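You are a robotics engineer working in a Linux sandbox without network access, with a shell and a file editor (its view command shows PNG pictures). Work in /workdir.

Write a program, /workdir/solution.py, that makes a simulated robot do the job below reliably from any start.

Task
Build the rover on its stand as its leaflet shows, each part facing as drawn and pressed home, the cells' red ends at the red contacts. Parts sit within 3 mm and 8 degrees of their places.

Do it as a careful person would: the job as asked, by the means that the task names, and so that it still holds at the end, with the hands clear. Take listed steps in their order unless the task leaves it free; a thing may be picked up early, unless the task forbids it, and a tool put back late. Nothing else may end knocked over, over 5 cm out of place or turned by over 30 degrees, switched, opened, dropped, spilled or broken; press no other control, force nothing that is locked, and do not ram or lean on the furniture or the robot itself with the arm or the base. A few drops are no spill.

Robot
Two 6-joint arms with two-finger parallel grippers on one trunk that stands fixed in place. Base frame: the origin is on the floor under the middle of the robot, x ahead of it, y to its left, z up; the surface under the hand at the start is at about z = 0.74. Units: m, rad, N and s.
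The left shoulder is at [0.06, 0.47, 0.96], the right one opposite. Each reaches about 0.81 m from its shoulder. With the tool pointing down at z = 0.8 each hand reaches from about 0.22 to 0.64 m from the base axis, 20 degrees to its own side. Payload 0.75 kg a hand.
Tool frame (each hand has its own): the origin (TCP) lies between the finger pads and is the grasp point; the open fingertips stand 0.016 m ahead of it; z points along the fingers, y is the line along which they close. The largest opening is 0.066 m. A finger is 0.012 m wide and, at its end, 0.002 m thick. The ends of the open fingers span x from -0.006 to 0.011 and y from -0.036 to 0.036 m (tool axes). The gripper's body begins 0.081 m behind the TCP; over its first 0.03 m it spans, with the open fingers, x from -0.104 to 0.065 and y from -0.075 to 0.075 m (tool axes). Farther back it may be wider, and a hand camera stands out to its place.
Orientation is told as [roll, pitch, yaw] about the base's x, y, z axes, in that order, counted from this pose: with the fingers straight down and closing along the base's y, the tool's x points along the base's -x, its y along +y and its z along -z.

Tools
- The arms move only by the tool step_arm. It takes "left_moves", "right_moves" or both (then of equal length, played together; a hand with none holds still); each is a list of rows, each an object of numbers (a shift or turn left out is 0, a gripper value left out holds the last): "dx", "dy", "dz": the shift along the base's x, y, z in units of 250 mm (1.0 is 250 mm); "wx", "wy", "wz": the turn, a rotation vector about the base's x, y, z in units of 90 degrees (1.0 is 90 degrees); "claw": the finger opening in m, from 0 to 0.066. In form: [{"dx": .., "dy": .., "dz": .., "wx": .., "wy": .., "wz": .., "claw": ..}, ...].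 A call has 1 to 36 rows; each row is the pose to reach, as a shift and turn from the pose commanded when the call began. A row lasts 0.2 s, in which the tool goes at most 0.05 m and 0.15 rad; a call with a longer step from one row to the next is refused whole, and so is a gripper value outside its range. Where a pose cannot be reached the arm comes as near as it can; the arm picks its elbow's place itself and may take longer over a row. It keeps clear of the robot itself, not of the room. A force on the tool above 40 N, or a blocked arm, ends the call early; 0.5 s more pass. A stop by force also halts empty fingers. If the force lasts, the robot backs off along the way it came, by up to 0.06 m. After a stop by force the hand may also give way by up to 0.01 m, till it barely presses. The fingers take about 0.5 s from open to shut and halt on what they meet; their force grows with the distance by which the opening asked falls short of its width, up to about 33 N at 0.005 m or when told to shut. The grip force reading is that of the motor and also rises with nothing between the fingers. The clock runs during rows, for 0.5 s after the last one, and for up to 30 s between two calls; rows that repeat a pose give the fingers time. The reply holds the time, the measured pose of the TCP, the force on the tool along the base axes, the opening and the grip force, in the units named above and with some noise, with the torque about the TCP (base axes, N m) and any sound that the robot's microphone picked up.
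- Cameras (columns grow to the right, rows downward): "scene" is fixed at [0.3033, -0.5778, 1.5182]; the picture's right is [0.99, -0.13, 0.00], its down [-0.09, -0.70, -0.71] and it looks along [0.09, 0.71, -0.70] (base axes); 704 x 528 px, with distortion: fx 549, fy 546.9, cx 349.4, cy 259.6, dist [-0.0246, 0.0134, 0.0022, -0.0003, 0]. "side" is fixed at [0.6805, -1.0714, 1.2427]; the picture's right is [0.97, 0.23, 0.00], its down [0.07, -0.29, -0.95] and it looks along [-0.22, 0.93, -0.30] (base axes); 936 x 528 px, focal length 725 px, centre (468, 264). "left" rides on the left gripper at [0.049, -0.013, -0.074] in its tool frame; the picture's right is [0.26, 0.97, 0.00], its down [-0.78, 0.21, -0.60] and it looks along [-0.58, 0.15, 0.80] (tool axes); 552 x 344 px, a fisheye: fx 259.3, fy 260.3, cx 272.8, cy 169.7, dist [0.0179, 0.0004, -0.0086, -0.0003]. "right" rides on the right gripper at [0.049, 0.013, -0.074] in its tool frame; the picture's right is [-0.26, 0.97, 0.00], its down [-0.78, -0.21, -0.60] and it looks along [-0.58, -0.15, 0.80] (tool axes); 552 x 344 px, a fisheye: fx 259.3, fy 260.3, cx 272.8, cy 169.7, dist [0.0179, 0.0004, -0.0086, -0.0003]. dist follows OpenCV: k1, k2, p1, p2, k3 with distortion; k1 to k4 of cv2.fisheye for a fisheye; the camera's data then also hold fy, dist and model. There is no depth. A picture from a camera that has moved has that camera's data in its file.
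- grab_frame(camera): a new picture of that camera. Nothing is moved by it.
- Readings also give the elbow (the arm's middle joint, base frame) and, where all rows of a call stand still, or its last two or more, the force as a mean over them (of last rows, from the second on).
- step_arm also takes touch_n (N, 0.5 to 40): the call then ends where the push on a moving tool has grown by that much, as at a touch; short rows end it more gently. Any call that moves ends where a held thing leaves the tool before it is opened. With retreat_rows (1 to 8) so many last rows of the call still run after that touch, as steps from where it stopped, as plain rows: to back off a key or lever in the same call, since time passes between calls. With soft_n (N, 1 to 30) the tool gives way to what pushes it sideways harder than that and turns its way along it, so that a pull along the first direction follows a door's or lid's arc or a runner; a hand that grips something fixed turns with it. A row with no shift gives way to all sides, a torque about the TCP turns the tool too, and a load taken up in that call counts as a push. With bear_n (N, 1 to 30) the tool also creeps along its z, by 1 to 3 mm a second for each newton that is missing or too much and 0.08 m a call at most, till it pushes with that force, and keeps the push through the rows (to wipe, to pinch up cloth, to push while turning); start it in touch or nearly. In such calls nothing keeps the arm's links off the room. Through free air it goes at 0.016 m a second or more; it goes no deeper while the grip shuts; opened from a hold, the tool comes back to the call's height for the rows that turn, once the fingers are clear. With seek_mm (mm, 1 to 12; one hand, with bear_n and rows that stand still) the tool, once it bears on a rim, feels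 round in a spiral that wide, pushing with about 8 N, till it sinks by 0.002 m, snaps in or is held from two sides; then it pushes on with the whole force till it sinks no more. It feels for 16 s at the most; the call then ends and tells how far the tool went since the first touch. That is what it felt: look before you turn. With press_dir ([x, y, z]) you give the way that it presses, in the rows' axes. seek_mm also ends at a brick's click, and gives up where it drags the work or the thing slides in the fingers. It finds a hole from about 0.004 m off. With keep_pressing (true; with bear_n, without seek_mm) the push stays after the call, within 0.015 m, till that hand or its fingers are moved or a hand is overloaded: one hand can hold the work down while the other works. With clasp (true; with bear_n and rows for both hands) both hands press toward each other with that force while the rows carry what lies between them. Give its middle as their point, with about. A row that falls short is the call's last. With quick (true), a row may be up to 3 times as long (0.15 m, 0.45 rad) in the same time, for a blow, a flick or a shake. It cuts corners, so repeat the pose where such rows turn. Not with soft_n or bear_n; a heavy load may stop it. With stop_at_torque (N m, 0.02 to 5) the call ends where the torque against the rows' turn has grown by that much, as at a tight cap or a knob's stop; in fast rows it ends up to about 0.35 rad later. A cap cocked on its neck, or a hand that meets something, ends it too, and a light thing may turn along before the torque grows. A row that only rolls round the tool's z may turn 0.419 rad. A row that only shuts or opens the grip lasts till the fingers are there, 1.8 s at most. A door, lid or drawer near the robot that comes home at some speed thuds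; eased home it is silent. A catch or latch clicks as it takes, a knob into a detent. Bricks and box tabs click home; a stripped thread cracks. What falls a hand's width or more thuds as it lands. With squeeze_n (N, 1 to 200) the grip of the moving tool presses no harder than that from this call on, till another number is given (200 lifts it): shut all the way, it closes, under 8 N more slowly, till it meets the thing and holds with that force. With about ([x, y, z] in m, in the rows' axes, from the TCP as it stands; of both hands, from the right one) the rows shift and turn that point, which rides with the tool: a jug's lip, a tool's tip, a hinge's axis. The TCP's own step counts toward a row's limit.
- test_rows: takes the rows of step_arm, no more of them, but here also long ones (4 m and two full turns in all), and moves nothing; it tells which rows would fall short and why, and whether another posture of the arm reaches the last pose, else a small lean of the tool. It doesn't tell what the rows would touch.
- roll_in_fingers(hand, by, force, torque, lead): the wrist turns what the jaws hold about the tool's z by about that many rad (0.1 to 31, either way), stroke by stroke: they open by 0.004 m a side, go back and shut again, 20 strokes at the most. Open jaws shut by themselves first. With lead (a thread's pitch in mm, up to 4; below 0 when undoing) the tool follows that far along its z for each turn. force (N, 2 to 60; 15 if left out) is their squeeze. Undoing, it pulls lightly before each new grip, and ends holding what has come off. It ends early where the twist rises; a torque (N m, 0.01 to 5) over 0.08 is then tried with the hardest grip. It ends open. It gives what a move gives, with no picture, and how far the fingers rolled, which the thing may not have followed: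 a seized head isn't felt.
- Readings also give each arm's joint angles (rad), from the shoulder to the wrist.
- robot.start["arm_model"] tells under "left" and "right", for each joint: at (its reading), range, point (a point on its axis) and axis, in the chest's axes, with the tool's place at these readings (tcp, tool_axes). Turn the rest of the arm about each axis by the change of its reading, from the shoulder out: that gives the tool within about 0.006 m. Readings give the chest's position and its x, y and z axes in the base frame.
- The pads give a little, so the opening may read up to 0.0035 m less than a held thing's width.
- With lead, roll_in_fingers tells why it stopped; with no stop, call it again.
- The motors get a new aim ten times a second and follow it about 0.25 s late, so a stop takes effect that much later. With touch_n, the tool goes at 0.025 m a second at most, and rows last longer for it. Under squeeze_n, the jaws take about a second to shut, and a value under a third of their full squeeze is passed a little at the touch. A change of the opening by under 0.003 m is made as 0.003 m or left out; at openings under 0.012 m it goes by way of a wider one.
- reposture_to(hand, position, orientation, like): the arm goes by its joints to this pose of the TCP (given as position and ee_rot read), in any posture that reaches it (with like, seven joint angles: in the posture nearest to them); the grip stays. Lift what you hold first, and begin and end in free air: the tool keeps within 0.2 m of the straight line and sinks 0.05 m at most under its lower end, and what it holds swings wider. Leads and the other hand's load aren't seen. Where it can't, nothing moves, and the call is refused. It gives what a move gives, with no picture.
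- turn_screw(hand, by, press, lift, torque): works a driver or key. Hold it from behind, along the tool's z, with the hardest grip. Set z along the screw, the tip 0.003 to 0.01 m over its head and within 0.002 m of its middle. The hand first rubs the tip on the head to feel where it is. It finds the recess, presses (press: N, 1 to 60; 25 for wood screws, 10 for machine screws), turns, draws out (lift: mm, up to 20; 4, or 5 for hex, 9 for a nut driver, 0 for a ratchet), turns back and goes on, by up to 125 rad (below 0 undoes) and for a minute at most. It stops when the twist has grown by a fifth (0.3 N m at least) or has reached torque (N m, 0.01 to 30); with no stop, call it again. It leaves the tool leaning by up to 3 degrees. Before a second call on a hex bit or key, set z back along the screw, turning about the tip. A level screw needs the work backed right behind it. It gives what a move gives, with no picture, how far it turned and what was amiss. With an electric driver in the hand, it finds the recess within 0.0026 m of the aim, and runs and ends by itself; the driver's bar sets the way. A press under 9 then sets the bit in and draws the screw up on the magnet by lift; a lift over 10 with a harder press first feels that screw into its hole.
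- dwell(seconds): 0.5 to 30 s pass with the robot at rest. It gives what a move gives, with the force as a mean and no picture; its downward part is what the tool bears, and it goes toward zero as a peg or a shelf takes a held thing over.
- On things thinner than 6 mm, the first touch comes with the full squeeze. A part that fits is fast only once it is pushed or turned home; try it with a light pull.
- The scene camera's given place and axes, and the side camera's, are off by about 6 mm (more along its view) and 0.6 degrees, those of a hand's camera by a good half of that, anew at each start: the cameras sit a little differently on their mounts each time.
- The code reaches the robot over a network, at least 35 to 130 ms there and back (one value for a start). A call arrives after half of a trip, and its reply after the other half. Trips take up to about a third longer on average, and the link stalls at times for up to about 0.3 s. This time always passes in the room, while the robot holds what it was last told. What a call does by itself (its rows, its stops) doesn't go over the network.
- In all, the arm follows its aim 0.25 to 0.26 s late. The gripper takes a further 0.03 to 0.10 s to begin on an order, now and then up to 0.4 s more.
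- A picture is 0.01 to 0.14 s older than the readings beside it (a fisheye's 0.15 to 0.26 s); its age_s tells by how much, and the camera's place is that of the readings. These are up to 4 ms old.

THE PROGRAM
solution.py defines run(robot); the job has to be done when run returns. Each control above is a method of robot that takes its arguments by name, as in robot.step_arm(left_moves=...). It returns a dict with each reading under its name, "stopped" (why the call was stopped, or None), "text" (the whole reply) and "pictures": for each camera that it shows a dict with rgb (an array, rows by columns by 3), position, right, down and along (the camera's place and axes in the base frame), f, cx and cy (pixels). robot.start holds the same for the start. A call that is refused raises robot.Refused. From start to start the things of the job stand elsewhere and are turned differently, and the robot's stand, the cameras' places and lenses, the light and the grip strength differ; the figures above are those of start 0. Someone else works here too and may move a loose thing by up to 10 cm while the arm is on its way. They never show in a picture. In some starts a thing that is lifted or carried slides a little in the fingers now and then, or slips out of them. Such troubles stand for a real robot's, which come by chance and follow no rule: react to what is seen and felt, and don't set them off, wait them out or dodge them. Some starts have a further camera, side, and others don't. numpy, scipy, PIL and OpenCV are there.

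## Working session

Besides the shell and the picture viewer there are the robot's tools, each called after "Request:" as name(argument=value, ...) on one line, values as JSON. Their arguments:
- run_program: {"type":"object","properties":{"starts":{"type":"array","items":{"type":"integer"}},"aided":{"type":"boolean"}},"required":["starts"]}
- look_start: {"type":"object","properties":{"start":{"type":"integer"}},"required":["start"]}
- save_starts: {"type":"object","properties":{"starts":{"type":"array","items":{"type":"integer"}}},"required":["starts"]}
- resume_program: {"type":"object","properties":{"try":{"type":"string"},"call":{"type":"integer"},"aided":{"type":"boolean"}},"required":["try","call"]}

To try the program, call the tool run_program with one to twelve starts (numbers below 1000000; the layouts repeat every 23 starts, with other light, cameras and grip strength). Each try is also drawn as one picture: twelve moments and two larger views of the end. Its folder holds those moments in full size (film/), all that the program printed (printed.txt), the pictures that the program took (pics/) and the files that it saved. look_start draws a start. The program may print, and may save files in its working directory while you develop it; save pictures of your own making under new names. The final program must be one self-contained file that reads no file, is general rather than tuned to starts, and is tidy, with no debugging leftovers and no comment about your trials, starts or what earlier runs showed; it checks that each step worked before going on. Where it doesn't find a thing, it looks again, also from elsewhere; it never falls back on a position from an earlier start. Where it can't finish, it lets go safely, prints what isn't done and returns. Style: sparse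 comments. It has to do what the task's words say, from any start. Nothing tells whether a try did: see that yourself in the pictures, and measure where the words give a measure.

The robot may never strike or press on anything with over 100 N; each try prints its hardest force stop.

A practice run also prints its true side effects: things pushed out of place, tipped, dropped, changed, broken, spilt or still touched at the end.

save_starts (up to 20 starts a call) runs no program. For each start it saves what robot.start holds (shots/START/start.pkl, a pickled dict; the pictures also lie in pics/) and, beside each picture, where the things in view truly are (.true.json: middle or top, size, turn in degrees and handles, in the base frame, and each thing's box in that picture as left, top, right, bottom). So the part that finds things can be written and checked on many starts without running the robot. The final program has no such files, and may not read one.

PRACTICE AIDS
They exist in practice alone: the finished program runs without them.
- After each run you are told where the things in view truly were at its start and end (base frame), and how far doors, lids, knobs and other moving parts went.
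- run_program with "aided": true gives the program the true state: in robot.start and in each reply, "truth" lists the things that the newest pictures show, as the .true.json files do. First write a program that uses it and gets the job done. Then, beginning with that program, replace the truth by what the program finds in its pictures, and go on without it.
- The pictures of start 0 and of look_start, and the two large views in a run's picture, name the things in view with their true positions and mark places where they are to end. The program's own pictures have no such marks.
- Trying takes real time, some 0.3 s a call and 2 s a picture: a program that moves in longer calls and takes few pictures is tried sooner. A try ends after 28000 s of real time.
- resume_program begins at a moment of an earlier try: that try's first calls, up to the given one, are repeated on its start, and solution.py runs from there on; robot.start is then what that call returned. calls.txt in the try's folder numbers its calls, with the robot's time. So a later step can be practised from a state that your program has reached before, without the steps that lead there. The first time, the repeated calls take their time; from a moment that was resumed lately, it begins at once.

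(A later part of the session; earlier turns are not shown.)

```bash
cd /workdir && cat src/g_parts.py src/h_search.py
```

```text
# ---------------------------------------------------------------- parts

class Kind:
    """A kind of part: its shape, telling colours, the side it lies safely on, where to pinch it and its symmetry."""

    def __init__(self, solids, keys, underside, pinches, turns=1, axis=EZ, flips=False):
        self.shape, self.keys, self.axis, self.round = Shape(solids, 0.7), keys, axis, turns > 4
        self.pinches = pinches
        shape = self.shape
        self.symmetries = np.array([pose(shape.middle, rot(axis * 2 * np.pi * k / turns) @ flip) @ pose(-shape.middle)
                                    for flip in [np.eye(3), rot(EZ * np.pi)][:1 + flips] for k in range(turns)])
        self.tip = self.symmetries[:, :3, 3].mean(0)
        self.skin = shape.points[np.argsort(shape.lot)[:70]]
        self.corners = shape.vertices[ConvexHull(shape.vertices).vertices]
        mass = shape.halves.prod(1)
        self.centre = mass @ shape.centres / mass.sum()
        planes = hull(self.corners)[0]
        heights = -(planes[:, :3] @ self.centre + planes[:, 3])
        self.downs = np.array([n for n, h in zip(planes[:, :3], heights) if (planes[:, :3] @ n * h - heights).max() < 1e-3])
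        self.rests = []
        for down in self.downs:
            if all((self.symmetries[:, :3, :3] @ down @ R[2]).min() > -0.98 for R in self.rests):
                self.rests.append(swing(down, -EZ))
        self.lying = self.laid(swing(self.downs[np.argmax(self.downs @ underside)], -EZ), np.zeros(3))

    def grasps(self):
        return Grasps(self)

    def lowest(self, Ts):
        return (Ts[..., 2, :3] @ self.corners.T).min(-1) + Ts[..., 2, 3]

    def laid(self, R, spot, floor=0.0):
        """Poses with the given rotations, their middle over a spot and their lowest point on a floor."""
        Ts = poses(spot - R @ self.shape.middle, R)
        Ts[..., 2, 3] += floor - self.lowest(Ts)
        return Ts

    def unrest(self, Ts):
        """How far poses are from lying flat on the mat, from 0 to 1."""
        tilt = np.arccos(np.clip((-Ts[:, 2, :3] @ self.downs.T).max(1), -1, 1))
        return 1 - np.exp(-(tilt / (10 * DEG)) ** 2 - (self.lowest(Ts) / 5) ** 2)

    def gap(self, A, B):
        """Shift of the middle and turn from pose A to pose B, symmetry aside."""
        traces = np.einsum("ij,kij->k", A[:3, :3].T @ B[:3, :3], self.symmetries[:, :3, :3])
        turn = np.arccos(np.clip((traces.max() - 1) / 2, -1, 1))
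        if self.round:
            cosine = (A[:3, :3] @ self.axis) @ (B[:3, :3] @ self.axis)
            turn = np.arccos(min(1, abs(cosine) if len(self.symmetries) > 24 else max(cosine, -1)))
        return np.linalg.norm(apply(A, self.shape.middle) - apply(B, self.shape.middle)), turn

    def distinct(self, Ts, count, shift, turn):
        kept = []
        for T in Ts:
            if len(kept) < count and all((np.array(self.gap(K, T)) > (shift, turn * DEG)).any() for K in kept):
                kept.append(T)
        return np.array(kept)

    def scorer(self, pictures, spot, reach):
        clues = [Clues(picture, spot, self.shape.radius + reach) for picture in pictures]
        support = supporter(self.shape, clues, 1.0 if self.keys else 2.0)
        return lambda Ts, spread: (support(Ts, spread) - 0.12 * self.unrest(Ts)
                                   - 0.05 * np.maximum(-self.lowest(Ts) - 2 - spread / 2, 0))

    def guesses(self, score, spot, doubt, known=()):
        """Likely poses of a loose part whose middle is about doubt mm from a spot; the best comes first."""
        R = (about(2, np.arange(36) * 10 * DEG)[:, None] @ np.array(self.rests)).reshape(-1, 3, 3)
        R = np.concatenate([np.resize(R, (1300, 3, 3)), Rotation.random(900, random_state=RANDOM).as_matrix()])
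        Ts = self.laid(R, spot + RANDOM.normal(size=(len(R), 3)) * doubt * 0.6)
        lift = np.maximum(spot[2] - Ts[:, 2, :3] @ self.shape.middle - Ts[:, 2, 3], 0)
        Ts[:, 2, 3] += lift * (RANDOM.random(len(Ts)) < 0.4)
        size = max(2.5, self.shape.radius / 6)
        Ts = self.distinct(Ts[np.argsort(-score(Ts, max(size, doubt / 2)))[:200]], 14, 2.5 * size, 28)
        Ts = np.concatenate([Ts, np.reshape(known, (-1, 4, 4))])
        turn = min(14, 400 / self.shape.radius)
        Ts = anneal(score, Ts, self.shape.middle, size * np.array([1, 0.8, 0.6, 0.5]), turn * np.array([1, 0.8, 0.6, 0.5]))[0]
        return anneal(score, self.distinct(Ts, 6, size, 15), self.shape.middle, size * np.array([0.5, 0.4, 0.3, 0.2, 0.15]),
                      turn * np.array([0.5, 0.4, 0.3, 0.2, 0.15]), 36)


PAD = np.array([1.8, 0, 11.0])


class Grasps:
    """Tool poses in a part's frame that pinch it, with their widths and costs."""

    def __init__(self, kind):
        Ts, widths, costs, family = map(np.concatenate, zip(*itertools.starmap(self.pinching, kind.pinches)))
        centres, radii = hand_at(Ts, widths + 6)
        free = clearance([(kind.shape, pose())], centres, radii, 3) > 0
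        self.Ts, self.widths, self.costs = Ts[free], widths[free], costs[free]
        self.family = np.unique(family[free], axis=0, return_inverse=True)[1].ravel()
        self.laying = lying_cost(kind, self.Ts, self.widths)

    @staticmethod
    def pinching(axis, centre, half, cost):
        """Grasps across a block: from all round, at several spots and depths."""
        closing, half = np.eye(3)["xyz".index(axis)], np.array(half, float)
        u, v = np.eye(3)[closing == 0]
        spots = [np.linspace(-1, 1, n) * (h - 3) if n > 1 else [0] for h in (half @ u, half @ v) for n in [min(int(h / 5.5) * 2 + 1, 5)]]
        angle, flip, a, b, back = np.array(list(itertools.product(range(0, 360, 15), (-1, 1), *spots, (0, 1.2, 2.4, 3.6)))).T
        y, z = np.outer(flip, closing), np.outer(np.cos(angle * DEG), u) + np.outer(np.sin(angle * DEG), v)
        R = np.stack([np.cross(y, z), y, z], -1)
        pads = np.outer(a, u) + np.outer(b, v) - back[:, None] * z
        patch = np.array([(i, 0, k) for i in range(-4, 5, 2) for k in range(-4, 5, 2)]) @ R.transpose(0, 2, 1) + pads[:, None]
        overlap = np.clip((half - np.abs(patch)) / 2 + 0.5, 0, 1)[..., closing == 0].prod(2).mean(1)
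        overlap /= overlap.max()
        family = np.c_[angle // 30, flip, (pads + centre + back[:, None] * z) // 14, np.abs(y)]
        found = poses(pads + centre - R @ PAD, R), np.full(len(R), 2 * half @ closing), cost + 0.12 * back + 1.5 * (1 - overlap), family
        return [x[overlap > 0.4] for x in found]

    def best(self, costs, count):
        """Indices of the cheapest grasps that differ from each other."""
        order = np.argsort(costs)[:np.isfinite(costs).sum()]
        return order[np.sort(np.unique(self.family[order], return_index=True)[1])][:count]


def tightness(room):
    return np.where(room > 0.2, 1.5 * np.exp(-np.abs(room)), np.inf)


def lying_cost(kind, Ts, widths):
    """What it costs to set a part down on the mat, or take it from there, with each grasp."""
    centres, radii = hand_at(Ts, widths + 6)
    up = (kind.lying @ kind.symmetries)[:, 2]
    up = np.unique(up.round(3), axis=0)
    return np.min([tightness((centres @ row[:3] + row[3] - radii).min(1)) + 2 * (1 + Ts[:, :3, 2] @ row[:3]) for row in up], 0)


# A pinch is a closing axis, the middle and half sizes of the block between the fingers, and a cost.
KINDS = {
    "cell": Kind(cell(), ("lime",), -EZ, [("x", (0, 0, 9), (9, 11, 4), 0)], 24, EY),
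    "wheel": Kind(wheel(), ("yellow",), EY, [("x", (0, 0, 0), (27.7, 8, 4), 0), ("y", (0, 0, 21), (5.4, 10, 5), 0.5)], 24, EY, True),
    "computer": Kind(computer(), ("green",), -EZ, [
        ("y", (35.5, 0, 9.1), (8.4, 15.2, 7.5), 0.3), ("x", (35.5, 0, 9.1), (8.4, 10, 7.5), 0.6),
        ("y", (-27, 0, 5.6), (4.6, 14.7, 4), 0.5), ("x", (-27, 0, 5.6), (4.6, 10, 4), 0.5),
        ("y", (6, 0, 3.9), (5, 12.2, 2.3), 1), ("x", (6, 0, 3.9), (12.2, 5, 2.3), 1),
        ("z", (0, 22, 0.8), (25, 5, 0.8), 2.5), ("z", (0, -22, 0.8), (25, 5, 0.8), 2.5)]),
    "bumper": Kind(bumper(), ("red",), EX, [("x", (0, 0, 14), (6, 40, 6), 0), ("z", (0, 33, 14), (6, 13, 6), 0.3),
                                            ("z", (0, -33, 14), (6, 13, 6), 0.3)], 2),
    "motor board": Kind(motor_board(), ("red", "blue"), -EX, [
        ("y", (0, 0, 8.3), (12, 20, 0.8), 0.5), ("y", (-7, 0, 13.5), (4.3, 19.3, 5.2), 0.3),
        ("x", (-7, 0, 14), (4.3, 5, 4.7), 0.5), ("x", (0, 0, 8.3), (12, 14, 0.8), 0.7),
        ("z", (7, 0, 8.7), (4, 5, 1.2), 2), ("y", (0, 0, 3.7), (2.2, 12.5, 3.7), 0.7)]),
    "range sensor": Kind(range_sensor(), ("teal",), -EX, [
        ("y", (0, 0, 21.5), (1.2, 22.5, 10.5), 0), ("x", (-6.2, 13, 21.8), (7.4, 5.4, 5.4), 0.3),
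        ("x", (-6.2, -13, 21.8), (7.4, 5.4, 5.4), 0.3), ("y", (0, 0, 5.4), (1.2, 5, 5.4), 1)]),
    "fuse": Kind(fuse(), ("pink",), EX, [("y", (0, 0, 13.5), (2.5, 9.5, 6.5), 0), ("x", (0, 0, 13.5), (2.5, 5, 6.5), 0),
                                         ("z", (0, 0, 10), (2.5, 7, 10), 1.5)], 2),
    "heat sink": Kind(heat_sink(), ("copper",), -EZ, [("y", (0, 0, 8), (10, 10, 8), 0), ("z", (0, 0, 8), (10, 10, 8), 1)], 4),
    "lamp": Kind(lamp(), ("orange",), -EZ, [("y", (0, 0, 14), (4, 7, 6), 0), ("y", (0, 0, 4), (3, 3.5, 4), 1.5)], 24),
    "scanner": Kind(scanner(), ("white",), -EZ, [("y", (0, 0, 23), (4, 21, 11), 0), ("y", (0, 0, 6), (4, 6, 5.4), 1.5)], 24),
    "mast": Kind(mast(), (), -EX, [("y", (0, 0, 43), (5.4, 6.6, 28), 0), ("x", (0, 0, 43), (8, 5.4, 28), 0),
                                   ("y", (-2, 0, 88), (10.9, 17, 13), 0.1), ("x", (-2, 0, 98), (11, 10, 4), 0.8)]),
}


class Part:
    """T is where it lies, None while that isn't known; grip is its pose in its holder's tool frame."""

    def __init__(self, name):
        self.name, self.kind = name, KINDS[name]
        self.shape, self.skin = self.kind.shape, self.kind.skin
        self.T = self.holder = self.grip = self.width = self.seat = None
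        self.views, self.dismissed, self.likeness, self.pressed = [], [], 0.0, 0

    @property
    def middle(self):
        return apply(self.T, self.shape.middle)


class Seat:
    """A part's place on the chassis: how high above it the part meets the rim and is surely in, and where to press it."""

    def __init__(self, name, at, depth, inside, tops, push=-EZ):
        self.name, self.T, self.depth, self.inside, self.tops, self.push = name, pose(at), depth, inside, tops, push


SEATS = [Seat("cell", (x, 0, 56.5), 16, 10, [(0, 0, 18)]) for x in (24.0, -9.8)]
SEATS += [Seat("fuse", (63.6, -28.8, 56.4), 7, 4.2, [(0, 0, 20)])]
SEATS += [Seat("lamp", (-58.55, y, 55.4), 8, 4.8, [(0, 0, 24)]) for y in (-30.75, 30.75)]
SEATS += [Seat("computer", (7.1, 0, 81.5), 6, 2.8, [(6, 0, 2.4), (-12, 0, 1.6)]),
          Seat("heat sink", (13.1, 0, 83.9), 4, 1.8, [(0, 0, 16)]),
          Seat("motor board", (-19.9, 0, 83.6), 7.5, 4.3, [(1, 0, 9.1), (-4.5, 5, 18.7), (-4.5, -5, 18.7)]),
          Seat("scanner", (86.6, 0, 65.5), 12, 8, [(-2, 0, 36)]),
          Seat("bumper", (-104.25, 0, 55.05), 8, 4.8, [(0, 0, 20)]),
          Seat("range sensor", (-81.4, 0, 58.4), 11, 7, [(0, 0, 32)]),
          Seat("mast", (-55.55, 0, 56.45), 12, 8, [(0, 0, 102)])]
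SEATS += [Seat("wheel", (x, side * 56.7, 40.7), 12, 7, [(0, side * 9, 7)], -side * EY) for side in (-1, 1) for x in (59.0, -44.5)]
RACKED = {"cell": [pose((x, 159.8, 4)) for x in (-75.7, -115.7)], "wheel": [pose((92.2, 171 + 46 * k, 31.7)) for k in range(4)]}


# ---------------------------------------------------------------- finding parts

LOOKOUTS = [(-90, 110), (-90, 300), (150, 320), (170, 120), (-90, -130), (-70, -340), (190, -340), (190, -130)]
FAINTEST = 0.25


class Missing(Trouble):
    """A part isn't where it was thought to be."""


def visibility(picture, points):
    pixels = picture.project(points)
    return np.mean(picture.inside(pixels) & (sample(picture.backdrop[0], pixels) > np.linalg.norm(points - picture.T[:3, 3], axis=1) - 12))


class Chart:
    """Gathers the hints of several pictures on a grid over the bench."""

    def __init__(self, pictures, easel):
        z, x, y = np.meshgrid((5, 15, 30, 66, 92), np.arange(-216, 341, 4.0), np.arange(-432, 433, 4.0), indexing="ij")
        self.pictures, self.points, self.size, self.rays = pictures, np.c_[x.ravel(), y.ravel(), z.ravel()], z.shape, []
        index = np.flatnonzero((np.abs(self.points[:, :2]) < (125, 60)).all(1) | (self.points[:, 2] < 50))
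        index = index[clearance(easel, self.points[index, None] * (1, 1, 0), np.zeros(1), 5) > 4]
        self.weight = np.full(len(self.points), 0.4)
        for picture in pictures:
            pixels, reach = picture.project(self.points[index]), np.linalg.norm(self.points[index] - picture.T[:3, 3], axis=1)
            shown = picture.inside(pixels) & (sample(picture.backdrop[0], pixels) > reach - 15) & (picture.focal[0] / reach > 0.45)
            self.rays.append((index[shown], pixels[shown], np.minimum(picture.focal[0] / reach[shown], 1)))
            self.weight[index[shown]] += self.rays[-1][2]

    def spots(self, kind, taken, count):
        """Places where the pictures agree on a kind's colours, or on unexplained edges; best first."""
        value, points = np.zeros(len(self.points)), self.points
        for picture, (index, pixels, weight) in zip(self.pictures, self.rays):
            hint = picture.hint(kind.keys)
            for shape, T in taken:
                corners = picture.project(apply(T, shape.vertices))
                if picture.inside(corners).any() and np.ptp(corners, axis=0).max() < 400:
                    outline = cv2.convexHull(corners.round().astype(np.int32))
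                    cv2.polylines(cv2.fillConvexPoly(hint, outline, 0), [outline], True, 0, 7)
            value[index] += weight * np.sqrt(sample(hint, pixels))
        value = (value / self.weight) ** 2 * (1 - points[:, 2] / 400)
        value = np.ravel([cv2.GaussianBlur(layer, (0, 0), kind.shape.radius / 16 + 0.3) for layer in value.reshape(self.size)])
        found, top = [], value.max()
        while len(found) < count and value.max() > max(0.15 * top, 0.003):
            found.append(points[value.argmax()])
            value[np.linalg.norm(points[:, :2] - found[-1][:2], axis=1) < kind.shape.radius + 8] = 0
        return found


class Finder(Bench):
    """Finds the parts and keeps track of them."""

    def refreshed(self, picture, *but):
        return picture.posed(picture.T, self.bodies(*but) + picture.hands)

    def witnesses(self, pictures, spot, part):
        """The pictures that show a spot best, with all else that is known drawn in."""
        points = spot + sphere_points(30) * (1, 1, 0.2) * part.shape.radius
        worth = [visibility(p, points) ** 2 * p.focal[0] / np.linalg.norm(spot - p.T[:3, 3]) for p in pictures]
        return [self.refreshed(pictures[k], part) for k in np.argsort(worth)[:-5:-1] if worth[k] > 0.25 * max(worth)]

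    def identify(self, part, chart):
        """Searches a chart's pictures for a part; gives the support for the place found."""
        kind, pictures, best = part.kind, chart.pictures, 0.12
        taken = [(other.shape, other.T) for other in self.parts if other.T is not None and not other.holder] + part.dismissed
        for T in RACKED.get(part.name, ()):
            spot = apply(T, part.shape.middle)
            views = self.witnesses(pictures, spot, part)
            if views and all(apart(T, other)[0] > 15 for _, other in taken) and kind.scorer(views, spot, 10)(T[None], 3)[0] > FAINTEST:
                part.T = T
                return 1.0
        for spot in chart.spots(kind, taken, 6):
            views = self.witnesses(pictures, spot, part)
            if views:
                Ts, scores = kind.guesses(kind.scorer(views, spot, 35), spot, 4 + part.shape.radius / 4)
                if scores[0] > best:
                    part.T, best = Ts[0], scores[0]
                dbg("identify", part.name, spot, scores[:2], len(views))
            if best > 0.8:
                break
        return best

    def confirm(self, part, chart, support):
        """Takes a close look where a part was seen only faintly, and at the next likeliest places if it isn't there."""
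        for _ in range(3):
            if part.T is None or support > 0.55:
                return
            try:
                return self.examine(part)
            except Missing:
                part.T = None
                support = self.identify(part, chart)
            except Trouble:
                return
        part.T = part.T if support > 0.55 else None

    def lost(self):
        return sorted((part for part in self.parts if part.T is None and not part.holder), key=lambda part: list(KINDS).index(part.name))

    def observer(self, spot, distance, **wishes):
        """Brings the hand that has the better view of a spot there."""
        costs = [self.viewpoints(arm, spot, distance, **wishes)[1][0] + 1.5 * self.parked(arm) + 100 * bool(arm.load) for arm in self.arms]
        arm = self.arms[np.argmin(costs)]
        self.park(self.other(arm))
        self.go_to_view(arm, spot, distance, **wishes)
        return arm

    def survey(self, near=None, pictures=()):
        """Looks for the parts whose place isn't known: round a spot first, then all over the bench."""
        rounds = [(LOOKOUTS, 75), (np.array(LOOKOUTS[::-1]) + (25, 20), 55)]
        if near is not None:
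            rounds.insert(0, ([near[:2] + offset for offset in ((0, 40), (0, -40))], 65))
        margin, self.margin = self.margin, 45
        for spots, elevation in rounds:
            pictures = list(pictures)
            for spot in spots:
                try:
                    arm = self.observer(np.r_[spot, 10], 290, elevation=elevation, unlike=[p.T[:3, 3] for p in pictures[-1:]])
                    pictures.append(self.look(arm))
                except Trouble:
                    continue
            for arm in self.arms:
                self.park(arm)
            chart = Chart(pictures + [self.overview()], self.easel)
            for part, support in [(part, self.identify(part, chart)) for part in self.lost()]:
                self.confirm(part, chart, support)
            if not self.lost():
                break
        self.margin = margin

    def examine(self, part):
        """Looks at a loose part from close by and fixes its pose."""
        spot, part.views = part.middle, []
        for elevation in (70, 45, 50):
            arm = self.observer(spot, 120 + part.shape.radius, elevation=elevation, unlike=[p.T[:3, 3] for p in part.views], but=[part])
            part.views.append(self.look(arm, part))
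            if len(part.views) > 1:
                Ts, scores = part.kind.guesses(part.kind.scorer(part.views, spot, 20), spot, 6, [part.T])
                rival = [s for T, s in zip(Ts, scores) if part.kind.gap(Ts[0], T)[1] > 25 * DEG]
                dbg("examine", part.name, scores[:3], rival[:1], part.kind.gap(part.T, Ts[0]))
                if scores[0] > 0.5 and max(rival, default=0) < 0.9 * scores[0]:
                    break
        if scores[0] < (0.4 if part.kind.keys else 0.28):
            part.dismissed = part.dismissed[-2:] + [(part.shape, part.T)]
            raise Missing(f"the {part.name} isn't where it was seen")
        part.T = fit_edges(part.shape, Ts[0], [(p, p.bodies) for p in part.views], belief(4, 6), (6, 4, 2), gap=2, slack=0.8)[0]

    def sunk(self, part):
        """How far a part seems to lie below or above what it stands on, where that is an error of sight."""
        feet = apply(part.T, part.kind.corners)
        feet = feet[feet[:, 2] < feet[:, 2].min() + 1]
        gaps = np.array([cast(self.bodies(part), foot + 4.5 * EZ, -EZ[None])[0][0] - 4.5 for foot in feet])
        gaps = gaps[gaps < 2.5]
        return np.median(gaps) if len(gaps) else min(feet[0, 2], 0)

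    @staticmethod
    def match(part, T, pictures, shift, turn, R=np.eye(3)):
        """A part's pose in some pictures, near T by these errors along the axes R, and the support for it."""
        shape, middle = part.shape, apply(T, part.shape.middle)
        prior, M = belief(shift, turn, R), lever(middle - T[:3, 3])
        clues = [Clues(picture, middle, shape.radius + 3 * np.max(shift)) for picture in pictures]
        support = supporter(shape, clues, 1.0 if part.kind.keys else 2.0)

        def score(Ts, spread):
            steps = np.c_[Ts[:, :3, :3] @ shape.middle + Ts[:, :3, 3] - middle, Rotation.from_matrix(Ts[:, :3, :3] @ T[:3, :3].T).as_rotvec()]
            return support(Ts, spread) - 0.01 * ((steps @ prior) * steps).sum(1)

        scale = np.array([1, 0.7, 0.5, 0.3, 0.2])
        Ts, scores = anneal(score, np.array([T] * 3), shape.middle, scale * np.max(shift), scale * np.max(turn), 50)
        found, _, outlines = fit_edges(shape, Ts[0], [(p, p.bodies) for p in pictures], M.T @ prior @ M, (5, 3, 2), T, 2, 0.3)
        dbg_match(part, T, found, pictures, outlines, scores[0])
        return found, scores[0]
```

```bash
cd /workdir && cat src/i_plan.py; cat src/c_models.py
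```

```text
# ---------------------------------------------------------------- planning

HANDOVER, RELAY, DETOUR, SKEW = 6.0, 5.0, 25.0, 0.14
SKEWS = [(0, 0)], [(15, 0), (-15, 0), (0, 12), (0, -12)], [(a, b) for a in (-24, 0, 24) for b in (-18, 0, 18) if a or b]
OPEN, RELEASE, STANDOFF = 9.0, 4.0, 35.0
BACK = pose((0, 0, -STANDOFF))


def hardship(arm, Ts, widths, opening, obstacles, also=(), slack=0.0):
    """How awkward and how tight each tool pose is; inf where it, or it shifted in these ways, can't be taken."""
    shape = Ts.shape[:-2]
    Ts, widths = Ts.reshape(-1, 4, 4), np.broadcast_to(widths, shape).ravel()
    index = np.flatnonzero(Ts[:, 2, 3] - 110 * Ts[:, 2, 2] > 25)
    cost, q = np.full(len(Ts), np.inf), np.zeros((len(Ts), 6))
    q[index], cost[index] = arm.strain(Ts[index])
    for shift in also:
        index = np.flatnonzero(np.isfinite(cost))
        cost[index] += 0.2 * arm.strain(poses(Ts[index, :3, 3] + shift, Ts[index, :3, :3]))[1]
    for T in arm.shunned:
        cost += 3 * np.exp(-(length(Ts[:, :3, 3] - T[:3, 3]) / 25) ** 2 - 2 * ((Ts[:, :3, :3] - T[:3, :3]) ** 2).sum((1, 2)))
    room = np.full(len(Ts), 5.0)
    for extra in (None, *{opening, 0}):
        index = np.flatnonzero(np.isfinite(cost) & (room > 0))
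        for k in np.array_split(index, len(index) // 3000 + 1):
            spheres = arm.limb(q[k]) if extra is None else hand_at(Ts[k], widths[k] + extra, arm.side)
            room[k] = np.minimum(room[k], clearance(obstacles, *spheres, 5) + slack)
    return (cost + tightness(room)).reshape(shape)


def skewed(Ts, skew):
    """Tool poses turned about their pads, by angles about the vertical and about the level line across the jaws."""
    R = about(2, np.full(Ts.shape[:-2], skew[0] * DEG))
    if skew[1]:
        across = unit(np.cross(Ts[..., :3, 1], EZ)).reshape(-1, 3)
        R = R @ Rotation.from_rotvec(across * skew[1] * DEG).as_matrix().reshape(R.shape)
    R = R @ Ts[..., :3, :3]
    return poses(Ts[..., :3, :3] @ PAD + Ts[..., :3, 3] - R @ PAD, R)


def touches(arm, spots, costs, way, obstacles, avoid=None):
    """Tool poses that press the shut fingertips on one of the spots, the points that touch and the costs; best first."""
    R = np.array([swing(EZ, d) for d in sphere_points(400) if d @ way > 0.4])[:, None] @ about(2, np.arange(12) * np.pi / 6)
    R = np.tile(R.reshape(-1, 3, 3), (len(spots), 1, 1))
    spots, costs = (np.repeat(x, len(R) // len(x), 0) for x in (spots, costs))
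    tips = (1.8, 0, 16) + (4.9, 2.1, 0) * np.clip(6 * way @ R, -1, 1)
    Ts = poses(spots - (R @ tips[..., None])[..., 0], R)
    costs = costs + (np.arccos(np.clip(R[..., 2] @ way, -1, 1)) / (45 * DEG)) ** 2
    costs += hardship(arm, poses(Ts[:, :3, 3] - 3 * way, R), 0.0, 0, obstacles, [-30 * way, 25 * way])
    some = np.flatnonzero(np.isfinite(costs))
    if avoid and len(some):
        room = np.minimum(*(sphere_gap(*spheres, *avoid) for spheres in (hand_at(Ts[some], 0.0, arm.side), arm.limb(arm.strain(Ts[some])[0]))))
        costs[some] += 3 * tightness((room - 15) / 25 + 0.2)
    some = np.argsort(costs)[:np.isfinite(costs).sum()]
    return Ts[some], tips[some], costs[some]


class Plan:
    """What each grasp of a part costs each arm on the way to a seat, regrasps included."""

    def __init__(self, bench, part, seat):
        self.bench, self.part, self.seat = bench, part, seat
        self.kind, self.grasps = part.kind, part.kind.grasps
        self.values = {arm: self.seating(arm, self.grasps.Ts, self.grasps.widths).min(1) for arm in bench.arms}
        self.sweeps = 0

    def seating(self, arm, Gs, widths, slack=0.0):
        """The cost of seating the part with each grasp, in each of its like poses."""
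        seat, goal = self.seat, self.bench.rover @ self.seat.T
        Ts = goal @ self.kind.symmetries @ Gs[:, None]
        reach = Ts[..., :3, :3] @ PAD + Ts[..., :3, 3] - apply(goal, self.kind.tip)
        moment, lean = np.cross(reach, seat.push), np.arccos(np.clip(Ts[..., :3, 2] @ seat.push, -1, 1))
        cost = (0.1 * np.abs((moment * Ts[..., :3, 1]).sum(-1)) + 0.04 * length(moment) + (lean / (48 * DEG)) ** 2
                + 0.03 * np.maximum(np.abs(reach @ seat.push) - 30, 0))
        shifts = [-(seat.depth + 25) * seat.push, (10 - 15 * seat.push[2]) * seat.push]
        return cost + hardship(arm, Ts, widths[:, None], RELEASE, self.bench.obstacles(self.part), shifts, slack + self.bench.leeway / 2)

    def worth(self, arm):
        return self.values[arm] + self.grasps.costs

    def takers(self, arm, G, width):
        """Grasps with which the other arm could take the part over: costs, indices and poses in the part's frame."""
        taker, grasps, symmetries = self.bench.other(arm), self.grasps, self.kind.symmetries
        index = grasps.best(self.worth(taker), 600 // len(symmetries))
        index = np.union1d(index, np.argsort(self.worth(taker))[:600 // len(symmetries)])
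        Gs, index = (symmetries @ grasps.Ts[index, None]).reshape(-1, 4, 4), index.repeat(len(symmetries))
        facing = Gs[:, :3, 2] @ G[:3, 2]
        cost = HANDOVER + self.worth(taker)[index] + 1.5 * (1 + facing) ** 2
        keep = np.flatnonzero(np.isfinite(cost) & (facing < 0.3))
        keep = keep[np.argsort(cost[keep])[:250]]
        mine, sizes = hand_at(np.array([G, G]), np.array([width - 2, width + RELEASE]), arm.side)
        room = sphere_gap(*hand_at(Gs[keep], grasps.widths[index[keep]] + OPEN / 2, taker.side), mine.reshape(-1, 3), np.tile(sizes, 2) + 2)
        cost = cost[keep] + tightness(room / 3)
        order = np.argsort(cost)[:np.isfinite(cost).sum()]
        return cost[order], index[keep[order]], Gs[keep[order]]

    def lying_value(self):
        return RELAY + min((self.worth(arm) + self.grasps.laying).min() for arm in self.values)

    def sweep(self, favourites):
        """Allows for one more regrasp."""
        lying, updates = self.lying_value(), {}
        for arm, values in self.values.items():
            updates[arm] = np.minimum(values, lying + self.grasps.laying)
            spread = self.grasps.best(self.grasps.costs + self.grasps.laying, 24)
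            for k in np.union1d(self.grasps.best(favourites[arm], 24), spread):
                if updates[arm][k] > HANDOVER + self.worth(self.bench.other(arm)).min():
                    updates[arm][k] = self.takers(arm, self.grasps.Ts[k], self.grasps.widths[k])[0].min(initial=updates[arm][k])
        self.values, self.sweeps = updates, self.sweeps + 1

    def reaching(self, arm, Ts, widths, opening):
        """What it costs to bring the open fingers from the standoff to each tool pose."""
        obstacles, widths = self.bench.obstacles(self.part), np.broadcast_to(widths, Ts.shape[:-2])
        cost = hardship(arm, Ts, widths, opening, obstacles, [25 * EZ], self.bench.leeway)
        for share in (1, 0.4):
            ok = np.isfinite(cost)
            cost[ok] += 0.2 * hardship(arm, Ts[ok] @ pose(share * BACK[:3, 3]), widths[ok] + opening, 0, obstacles, (), self.bench.leeway)
        return cost

    def picking(self, arm, T, index, skew=(0, 0)):
        """What it costs to take the part from pose T with these grasps, in each of its like poses."""
        Ts = skewed(T @ self.kind.symmetries @ self.grasps.Ts[index, None], skew)
        cost = self.reaching(arm, Ts, self.grasps.widths[index, None], OPEN + 0.3 * np.abs(skew).sum())
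        return cost + 1 + Ts[..., 2, 2] + SKEW * np.abs(skew) @ (1, 1.5)

    def hidden(self, arm, T):
        """The share of the part that the hand's camera can't see from the standoff of a tool pose."""
        eye = (T @ BACK @ arm.mount)[:3, 3]
        sight = apply(self.part.T, self.kind.skin) - eye
        return np.mean(cast(self.bench.bodies(self.part), eye, unit(sight))[0] < length(sight) - 3)

    def picks(self):
        """The ways to pick the part up, best first: cost, arm, grasp, its width and its skew."""
        everything, found = np.arange(len(self.grasps.Ts)), []
        for skews in SKEWS:
            if min((cost.min() for *_, cost in found), default=np.inf) > 3:
                found += [(arm, skew, self.picking(arm, self.part.T, everything, skew)) for arm in self.values for skew in skews]
        favourites = {arm: np.min([cost.min(1) for other, _, cost in found if other is arm], 0) + self.grasps.costs for arm in self.values}
        least = min(favourites[arm].min() for arm in self.values) + min(self.worth(arm).min() for arm in self.values)
        while self.sweeps < 3 and min((favourites[arm] + self.values[arm]).min() for arm in self.values) > least + RELAY * (self.sweeps + 1) + 3 * self.sweeps:
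            self.sweep(favourites)
        ways = []
        for arm, skew, cost in found:
            # A grasp with no known way onward still gets the part out to where it can be laid down.
            total = cost + np.minimum(self.worth(arm), self.grasps.costs + DETOUR)[:, None]
            for k in self.grasps.best(total.min(1), 12):
                for like in np.argsort(total[k])[:np.isfinite(total[k]).sum()][:7:3]:
                    ways.append((total[k, like], arm, self.kind.symmetries[like] @ self.grasps.Ts[k], self.grasps.widths[k], skew))
        ways = [(cost + 8 * self.hidden(arm, skewed(self.part.T @ G, skew)) ** 2, arm, G, width, skew)
                for cost, arm, G, width, skew in sorted(ways, key=lambda way: way[0])[:60]]
        return sorted(ways, key=lambda way: way[0])

    def meetings(self, arm, G, width):
        """Poses of the part in the air at which the other arm can take it, with that arm's grasp; best first."""
        taker, obstacles, found = self.bench.other(arm), self.bench.obstacles(self.part), []
        costs, index, Gs = self.takers(arm, G, width)
        middle = (arm.chain.shoulder + taker.chain.shoulder) / 2 * (1, 1, 0)
        Ts = poses(middle + RANDOM.uniform((230, -200, 70), (380, 200, 260), (6000, 3)), Rotation.random(6000, random_state=RANDOM).as_matrix())
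        Ts = Ts @ pose(-apply(G, PAD))
        own = arm.strain(Ts @ G)[1] + (Ts @ G)[:, 2, 3] / 200
        Ts, own = Ts[np.isfinite(own)], own[np.isfinite(own)]
        for k in np.sort(np.unique(self.grasps.family[index], return_index=True)[1])[:6]:
            wide = self.grasps.widths[index[k]]
            cost = costs[k] + own + taker.strain(Ts @ Gs[k])[1] + taker.strain(Ts @ Gs[k] @ BACK)[1]
            some = np.argsort(cost)[:min(60, np.isfinite(cost).sum())]
            for hand, grasp, gap in ((arm, G, width), (taker, Gs[k], wide)):
                centres, radii = hand_at(Ts[some] @ grasp, gap + OPEN, hand.side)
                cost[some] += tightness(clearance(obstacles, centres, radii + 25) / 10) + hardship(hand, Ts[some] @ grasp @ BACK, gap, OPEN, obstacles)
            found += [(cost[j], Ts[j], Gs[k], wide) for j in some if np.isfinite(cost[j])]
        return sorted(found, key=lambda way: way[0])

    def lay_downs(self, arm, G, width, flat=True):
        """Costs of leaving the part on a free spot of the mat, on its safe side or on any, and these poses."""
        kind, others = self.kind, [body for body in self.bench.obstacles(self.part) if body[0] is not BENCH]
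        spots = RANDOM.uniform((-165, -360, 0), (250, 360, 0), (900, 3))
        spots = spots[clearance(others, spots[:, None] + 5 * EZ, np.ones(1), 80) > self.part.shape.radius + 8]
        spots = spots[RANDOM.integers(len(spots), size=3000)]
        if flat:
            Ts = poses(spots, about(2, RANDOM.uniform(0, 2 * np.pi, len(spots)))) @ kind.lying
            Ts = Ts @ kind.symmetries[RANDOM.integers(len(kind.symmetries), size=len(Ts))]
        else:
            Ts = kind.laid(Rotation.random(len(spots), random_state=RANDOM).as_matrix(), spots)
        cost = self.reaching(arm, Ts @ G, width, OPEN) + np.maximum(np.abs(spots[:, :2] - (20, 0)) - (140, 290), 0).sum(1) / 30
        cost += (not flat) * (Ts[:, 2, :3] @ kind.centre + Ts[:, 2, 3]) / 3
        return cost[np.isfinite(cost)][:300], Ts[np.isfinite(cost)][:300]

    def relays(self, arm, G, width):
        """Poses on the mat in which to leave the part for a better grasp, with their costs; best first."""
        cost, Ts = self.lay_downs(arm, G, width)
        onward = np.full(len(Ts), np.inf)
        for taker in self.values:
            index = self.grasps.best(self.worth(taker) + self.grasps.laying, 12)
            tools = Ts[:, None, None] @ self.kind.symmetries @ self.grasps.Ts[index, None]
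            rough = taker.strain(tools)[1] + 2 * (1 + tools[..., 2, 2]) + np.where(tools[..., 2, 2] < -0.6, 0, np.inf)
            rough = (rough.min(2) + self.worth(taker)[index]).min(1, initial=np.inf)
            for j in np.argsort(cost + rough)[:min(12, np.isfinite(rough).sum())]:
                onward[j] = min(onward[j], (self.picking(taker, Ts[j], index).min(1) + self.worth(taker)[index]).min())
        cost = RELAY + cost + onward
        return [(cost[j], Ts[j]) for j in np.argsort(cost)[:np.isfinite(cost).sum()]]
# ---------------------------------------------------------------- shapes
# The world's origin is on the mat under the middle of the chassis. A part's origin is the
# middle of the end that goes in first, and its axes are the world's once it is in place.

def both(*values):
    return itertools.product(*[(-v, v) for v in values])


def chassis():
    deck = 54.6
    solids = [box("blue", (0, 0), (110.0, 41.37), (51.80, deck), corner=2.0),
              box("black", (-55.55, 0), (9.00, 7.55), (deck, 68.45), 1.70),
              box("black", (-81.40, 0), (3.80, 7.50), (deck, 69.40), 1.40),
              box("black", (-104.25, 0), (5.30, 17.65), (deck, 63.05), 2.45),
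              box("black", (63.60, -28.80), (3.55, 9.80), (deck, 63.41), 2.30),
              rod("black", (86.60, 0), [(10.65, deck), (10.65, 77.50)], 7.30)]
    for side in (-1, 1):
        solids.append(rod("black", (-58.55, side * 30.75), [(6.80, deck), (6.80, 63.40)], 4.60))
        for x in (-30.70, 44.90):
            solids += [rod("white", (x, side * 21.90), [(2.90, deck), (2.90, 81.50)]),
                       rod("white", (x, side * 21.90), [(1.44, 81.50), (1.44, 85.40), (0.5, 87.40)])]
        for x in (-38.75, 52.90):
            solids.append(box("yellow", (x, side * 29.0), (17.60, 10.60), (30.00, 51.80)))
        for x in (-44.50, 59.00):
            solids += [rod("white", (x, 40.70), [(4.80, side * 39.6), (4.80, side * 46.70)], axis="y"),
                       rod("white", (x, 40.70), [(2.60, side * 46.70), (2.60, side * 57.90), (1.2, side * 60.60)], axis="y")]
    for x in (-9.80, 24.00):
        solids += [box("black", (x, 0), (12.35, 36.60), (deck, 56.50)),
                   box("black", (x, 34.80), (5.95, 1.90), (56.50, 72.30)),
                   box("red", (x, -34.80), (5.95, 1.90), (56.50, 72.30)),
                   box("red", (x, -24.80), (6.00, 7.00), (56.50, 56.8))]
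        solids += [box("black", (x + a, b), (1.30, 2.91), (56.50, 66.30)) for a, b in both(11.00, 19.85)]
    return solids


def fixtures():
    plates = [((7.3, 0), (88, 41.2)), ((-97.5, 159.5), (42, 42)), ((92.1, 239.3), (32, 95)), ((102.1, -224.2), (25, 110)),
              ((-2.7, -224.2), (18, 100)), ((-102.6, -214.2), (13, 35)), ((-67.5, 274.6), (30, 19.5))]
    pockets = [((102.1, -224.2), (9.3, 7.8), 16.7), ((102.1, -296.2), (4.3, 8.1), 15.7), ((-2.7, -156.2), (5.9, 16), 12.8),
               ((-2.7, -216.2), (4.1, 10.4), 11.7), ((-102.6, -214.2), (5.9, 18.3), 12.8)]
    pockets += [((x, 159.8), (12.5, 35.8), 10) for x in (-115.7, -75.7)]
    pockets += [((92.2, 171 + 46 * k), (26.5, 13.4), 14) for k in range(4)]
    solids = [box("white", at, half, (0, 4)) for at, half in plates]
    solids += [box("white", at, half, (4, top), 2.9) for at, half, top in pockets]
    solids += [rod("white", (-2.7, y), [(7.0, 4), (7.0, 12.9)], 3.8) for y in (-258.1, -298.1)]
    solids += [box("white", (-67.5, y), (30, 4), (4, 10)) for y in (259.1, 289.5)]
    return solids + [rod("white", (102.1, -146.2), [(9.8, 4), (9.8, 16.8)], 6.3), box("white", (7.3, 0), (73, 14), (4, 51))]


def bench():
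    return [box("mat", (112.5, 0), (304.5, 393.5), (-1.0, 0), corner=20.0),
            box("wood", (150, -400), (367, 833), (-30, -1.0))]


def next_station():
    return [box("blind", (150, -730), (367, 230), (0, 120))]


def leaflet():
    return [box("paper", (0, 0), (1.5, 213.5), (0, 299.0))]


def leaflet_foot():
    return [box("paper", (95.5, 0), (95.5, 213.5), (0, 2.0))]


def cell():
    return [rod("red", (0, 9.0), [(9.0, -32.5), (9.0, -20.00)], axis="y"),
            rod("lime", (0, 9.0), [(9.0, -20.00), (9.0, 32.5)], axis="y")]


def lamp():
    return [rod("silver", (0, 0), [(3.5, 0), (3.5, 8.0)]),
            rod("orange", (0, 0), [(7.0, 8.0), (7.0, 19.0), (5.6, 22.8), (0.5, 24.0)])]


def fuse():
    return [box("silver", (0, 0), (0.8, 7.3), (0, 7.0)),
            box("pink", (0, 0), (2.5, 9.5), (7.0, 20.0))]


def computer():
    solids = [box("green", (0, 0), (44.0, 28.0), (0, 1.6), corner=2.5),
              box("black", (6.0, 0), (12.2, 12.2), (1.6, 6.2), 1.8),
              box("black", (6.0, 0), (7.5, 7.5), (1.6, 2.4)),
              box("black", (-27.0, 0), (4.6, 14.7), (1.6, 9.6), 1.8)]
    solids += [box("silver", (35.5, y), (8.4, 7.2), (1.6, 16.6)) for y in (-8.0, 8.0)]
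    return solids + [rod("silver", at, [(3.2, 1.6), (3.2, 1.7)], 1.6) for at in both(38.0, 22.0)]


def motor_board():
    solids = [box("black", (0, 0), (2.2, 12.5), (0, 7.5)),
              box("red", (0, 0), (12.0, 20.0), (7.5, 9.1)),
              box("black", (6.0, 0), (3.5, 5.5), (9.1, 9.9))]
    for side in (-1, 1):
        solids += [box("blue", (-7.0, side * 10.0), (4.3, 9.0), (9.1, 18.7)),
                   rod("silver", (7.0, side * 14.0), [(3.4, 9.1), (3.4, 19.0)])]
    return solids


def heat_sink():
    pins = (-8.7, -2.9, 2.9, 8.7)
    return [box("copper", (0, 0), (10.0, 10.0), (0, 5.0))] + [
        box("copper", (x, y), (1.3, 1.3), (5.0, 16.0)) for x in pins for y in pins]


def scanner():
    return [rod("black", (0, 0), [(6.0, 0), (6.0, 12.0)]),
            rod("white", (0, 0), [(21.0, 12.0), (21.0, 21.8)]),
            rod("black", (0, 0), [(19.3, 21.8), (19.3, 28.8)]),
            rod("white", (0, 0), [(21.0, 28.8), (21.0, 33.8), (19.1, 36.0)])]


def bumper():
    return [box("black", (0, 0), (2.6, 15.0), (0, 8.0)),
            box("red", (0, 0), (6.0, 50.0), (8.0, 20.0), corner=3.0)]


def mast():
    return [box("grey", (0, 0), (6.0, 4.5), (0, 12.0)),
            box("grey", (0, 0), (8.0, 6.6), (12.0, 74.60)),
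            box("grey", (-2.00, 0), (11.00, 17.0), (74.60, 102.0)),
            rod("black", (0, 88.0), [(7.0, -18.0), (7.0, -12.0)], axis="x")]


def range_sensor():
    return [box("black", (0, 0), (1.2, 5.0), (0, 11.0)),
            box("teal", (0, 0), (1.2, 22.5), (11.0, 32.0))] + [
        rod("silver", (y, 21.8), [(8.0, -13.6), (8.0, -1.2)], axis="x") for y in (-13.0, 13.0)]


def wheel():
    return [rod("black", (0, 0), [(26.2, -9.7), (27.7, -8.0), (27.7, 8.0), (26.2, 9.7)], 21.1, axis="y"),
            rod("yellow", (0, 0), [(21.1, -8.9), (21.1, 8.9)], 5.9, axis="y"),
            rod("yellow", (0, 0), [(5.9, -10.0), (5.9, 10.0)], 3.9, axis="y")]


def fingers(gap, colour):
    blade = [(x, y, 16) for x in (-3.05, 6.7) for y in (-0.05, 2.15)] + [(17.7, 6.2, -36), (17.7, 25, -36), (-19, 25, -36)]
    blade += [(-28.5, 7.3, -57), (-28.5, 27.1, -57), (18.2, 7.3, -57), (18.2, 27.1, -57)]
    boss = loft([(circle(9.6), y) for y in (7.5, 26.6)], (16.8, -49.2), "y")
    root = loft([(rectangle(19.1, 9.5), z) for z in (-81, -57)], (-0.9, 17.5), "z")
    return [(colour, (np.array(points) + (0, gap / 2, 0)) * (1, side, 1), None, 0, "z")
            for side in (1, -1) for points in (blade, boss, root)]


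def palm():
    return [box("blind", (0, 0), (22, 75), (-120, -81)), box("blind", (-32, 0), (72, 34), (-135, -82)),
            rod("blind", (0, 0), [(40, -200), (40, -135)])]


@functools.cache
def hand_spheres(side):
    """Centres, radii and, for the fingers, the side to which they open; far from the tips they leave more room."""
    rows = []
    for h in (1.2, 3.5, 6.5, 10.3, 15, 21, 28.5, 38, 50, 65, 83):
        k = min(h, 58)
        r = 1.0 + 0.16 * k
        for x in np.linspace(-3.05 - 0.35 * k + r, 6.7 + 0.21 * k - r, 4 if h < 5 else 3):
            rows += [(x, s * (0.12 * k + r), 16 - h, r + 0.05 * h, s) for s in (-1, 1)]
    rows += [(17, s * 17, -49, 15, s) for s in (-1, 1)]
    rows += [(0, y, -99, 27, 0) for y in (-56, -28, 0, 28, 56)]
    rows += [(0, 0, -130, 44, 0), (0, 0, -165, 44, 0), (0, 0, -200, 50, 0), (-45, 0, -112, 27, 0),
             (-80, -8, -104, 34, 0), (-80, 8, -104, 34, 0), (52, 13 * side, -86, 23, 0), (35, 13 * side, -110, 23, 0)]
    rows = np.array(rows)
    return rows[:, :3], rows[:, 3], rows[:, 4]


def hand_at(Ts, gap, side=0):
    """Spheres that fill a hand at each tool pose."""
    centres, radii, opening = hand_spheres(side)
    local = centres + (np.minimum(gap, 66.0)[..., None] * opening / 2)[..., None] * EY
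    return local @ np.swapaxes(Ts[..., :3, :3], -1, -2) + Ts[..., None, :3, 3], radii
```

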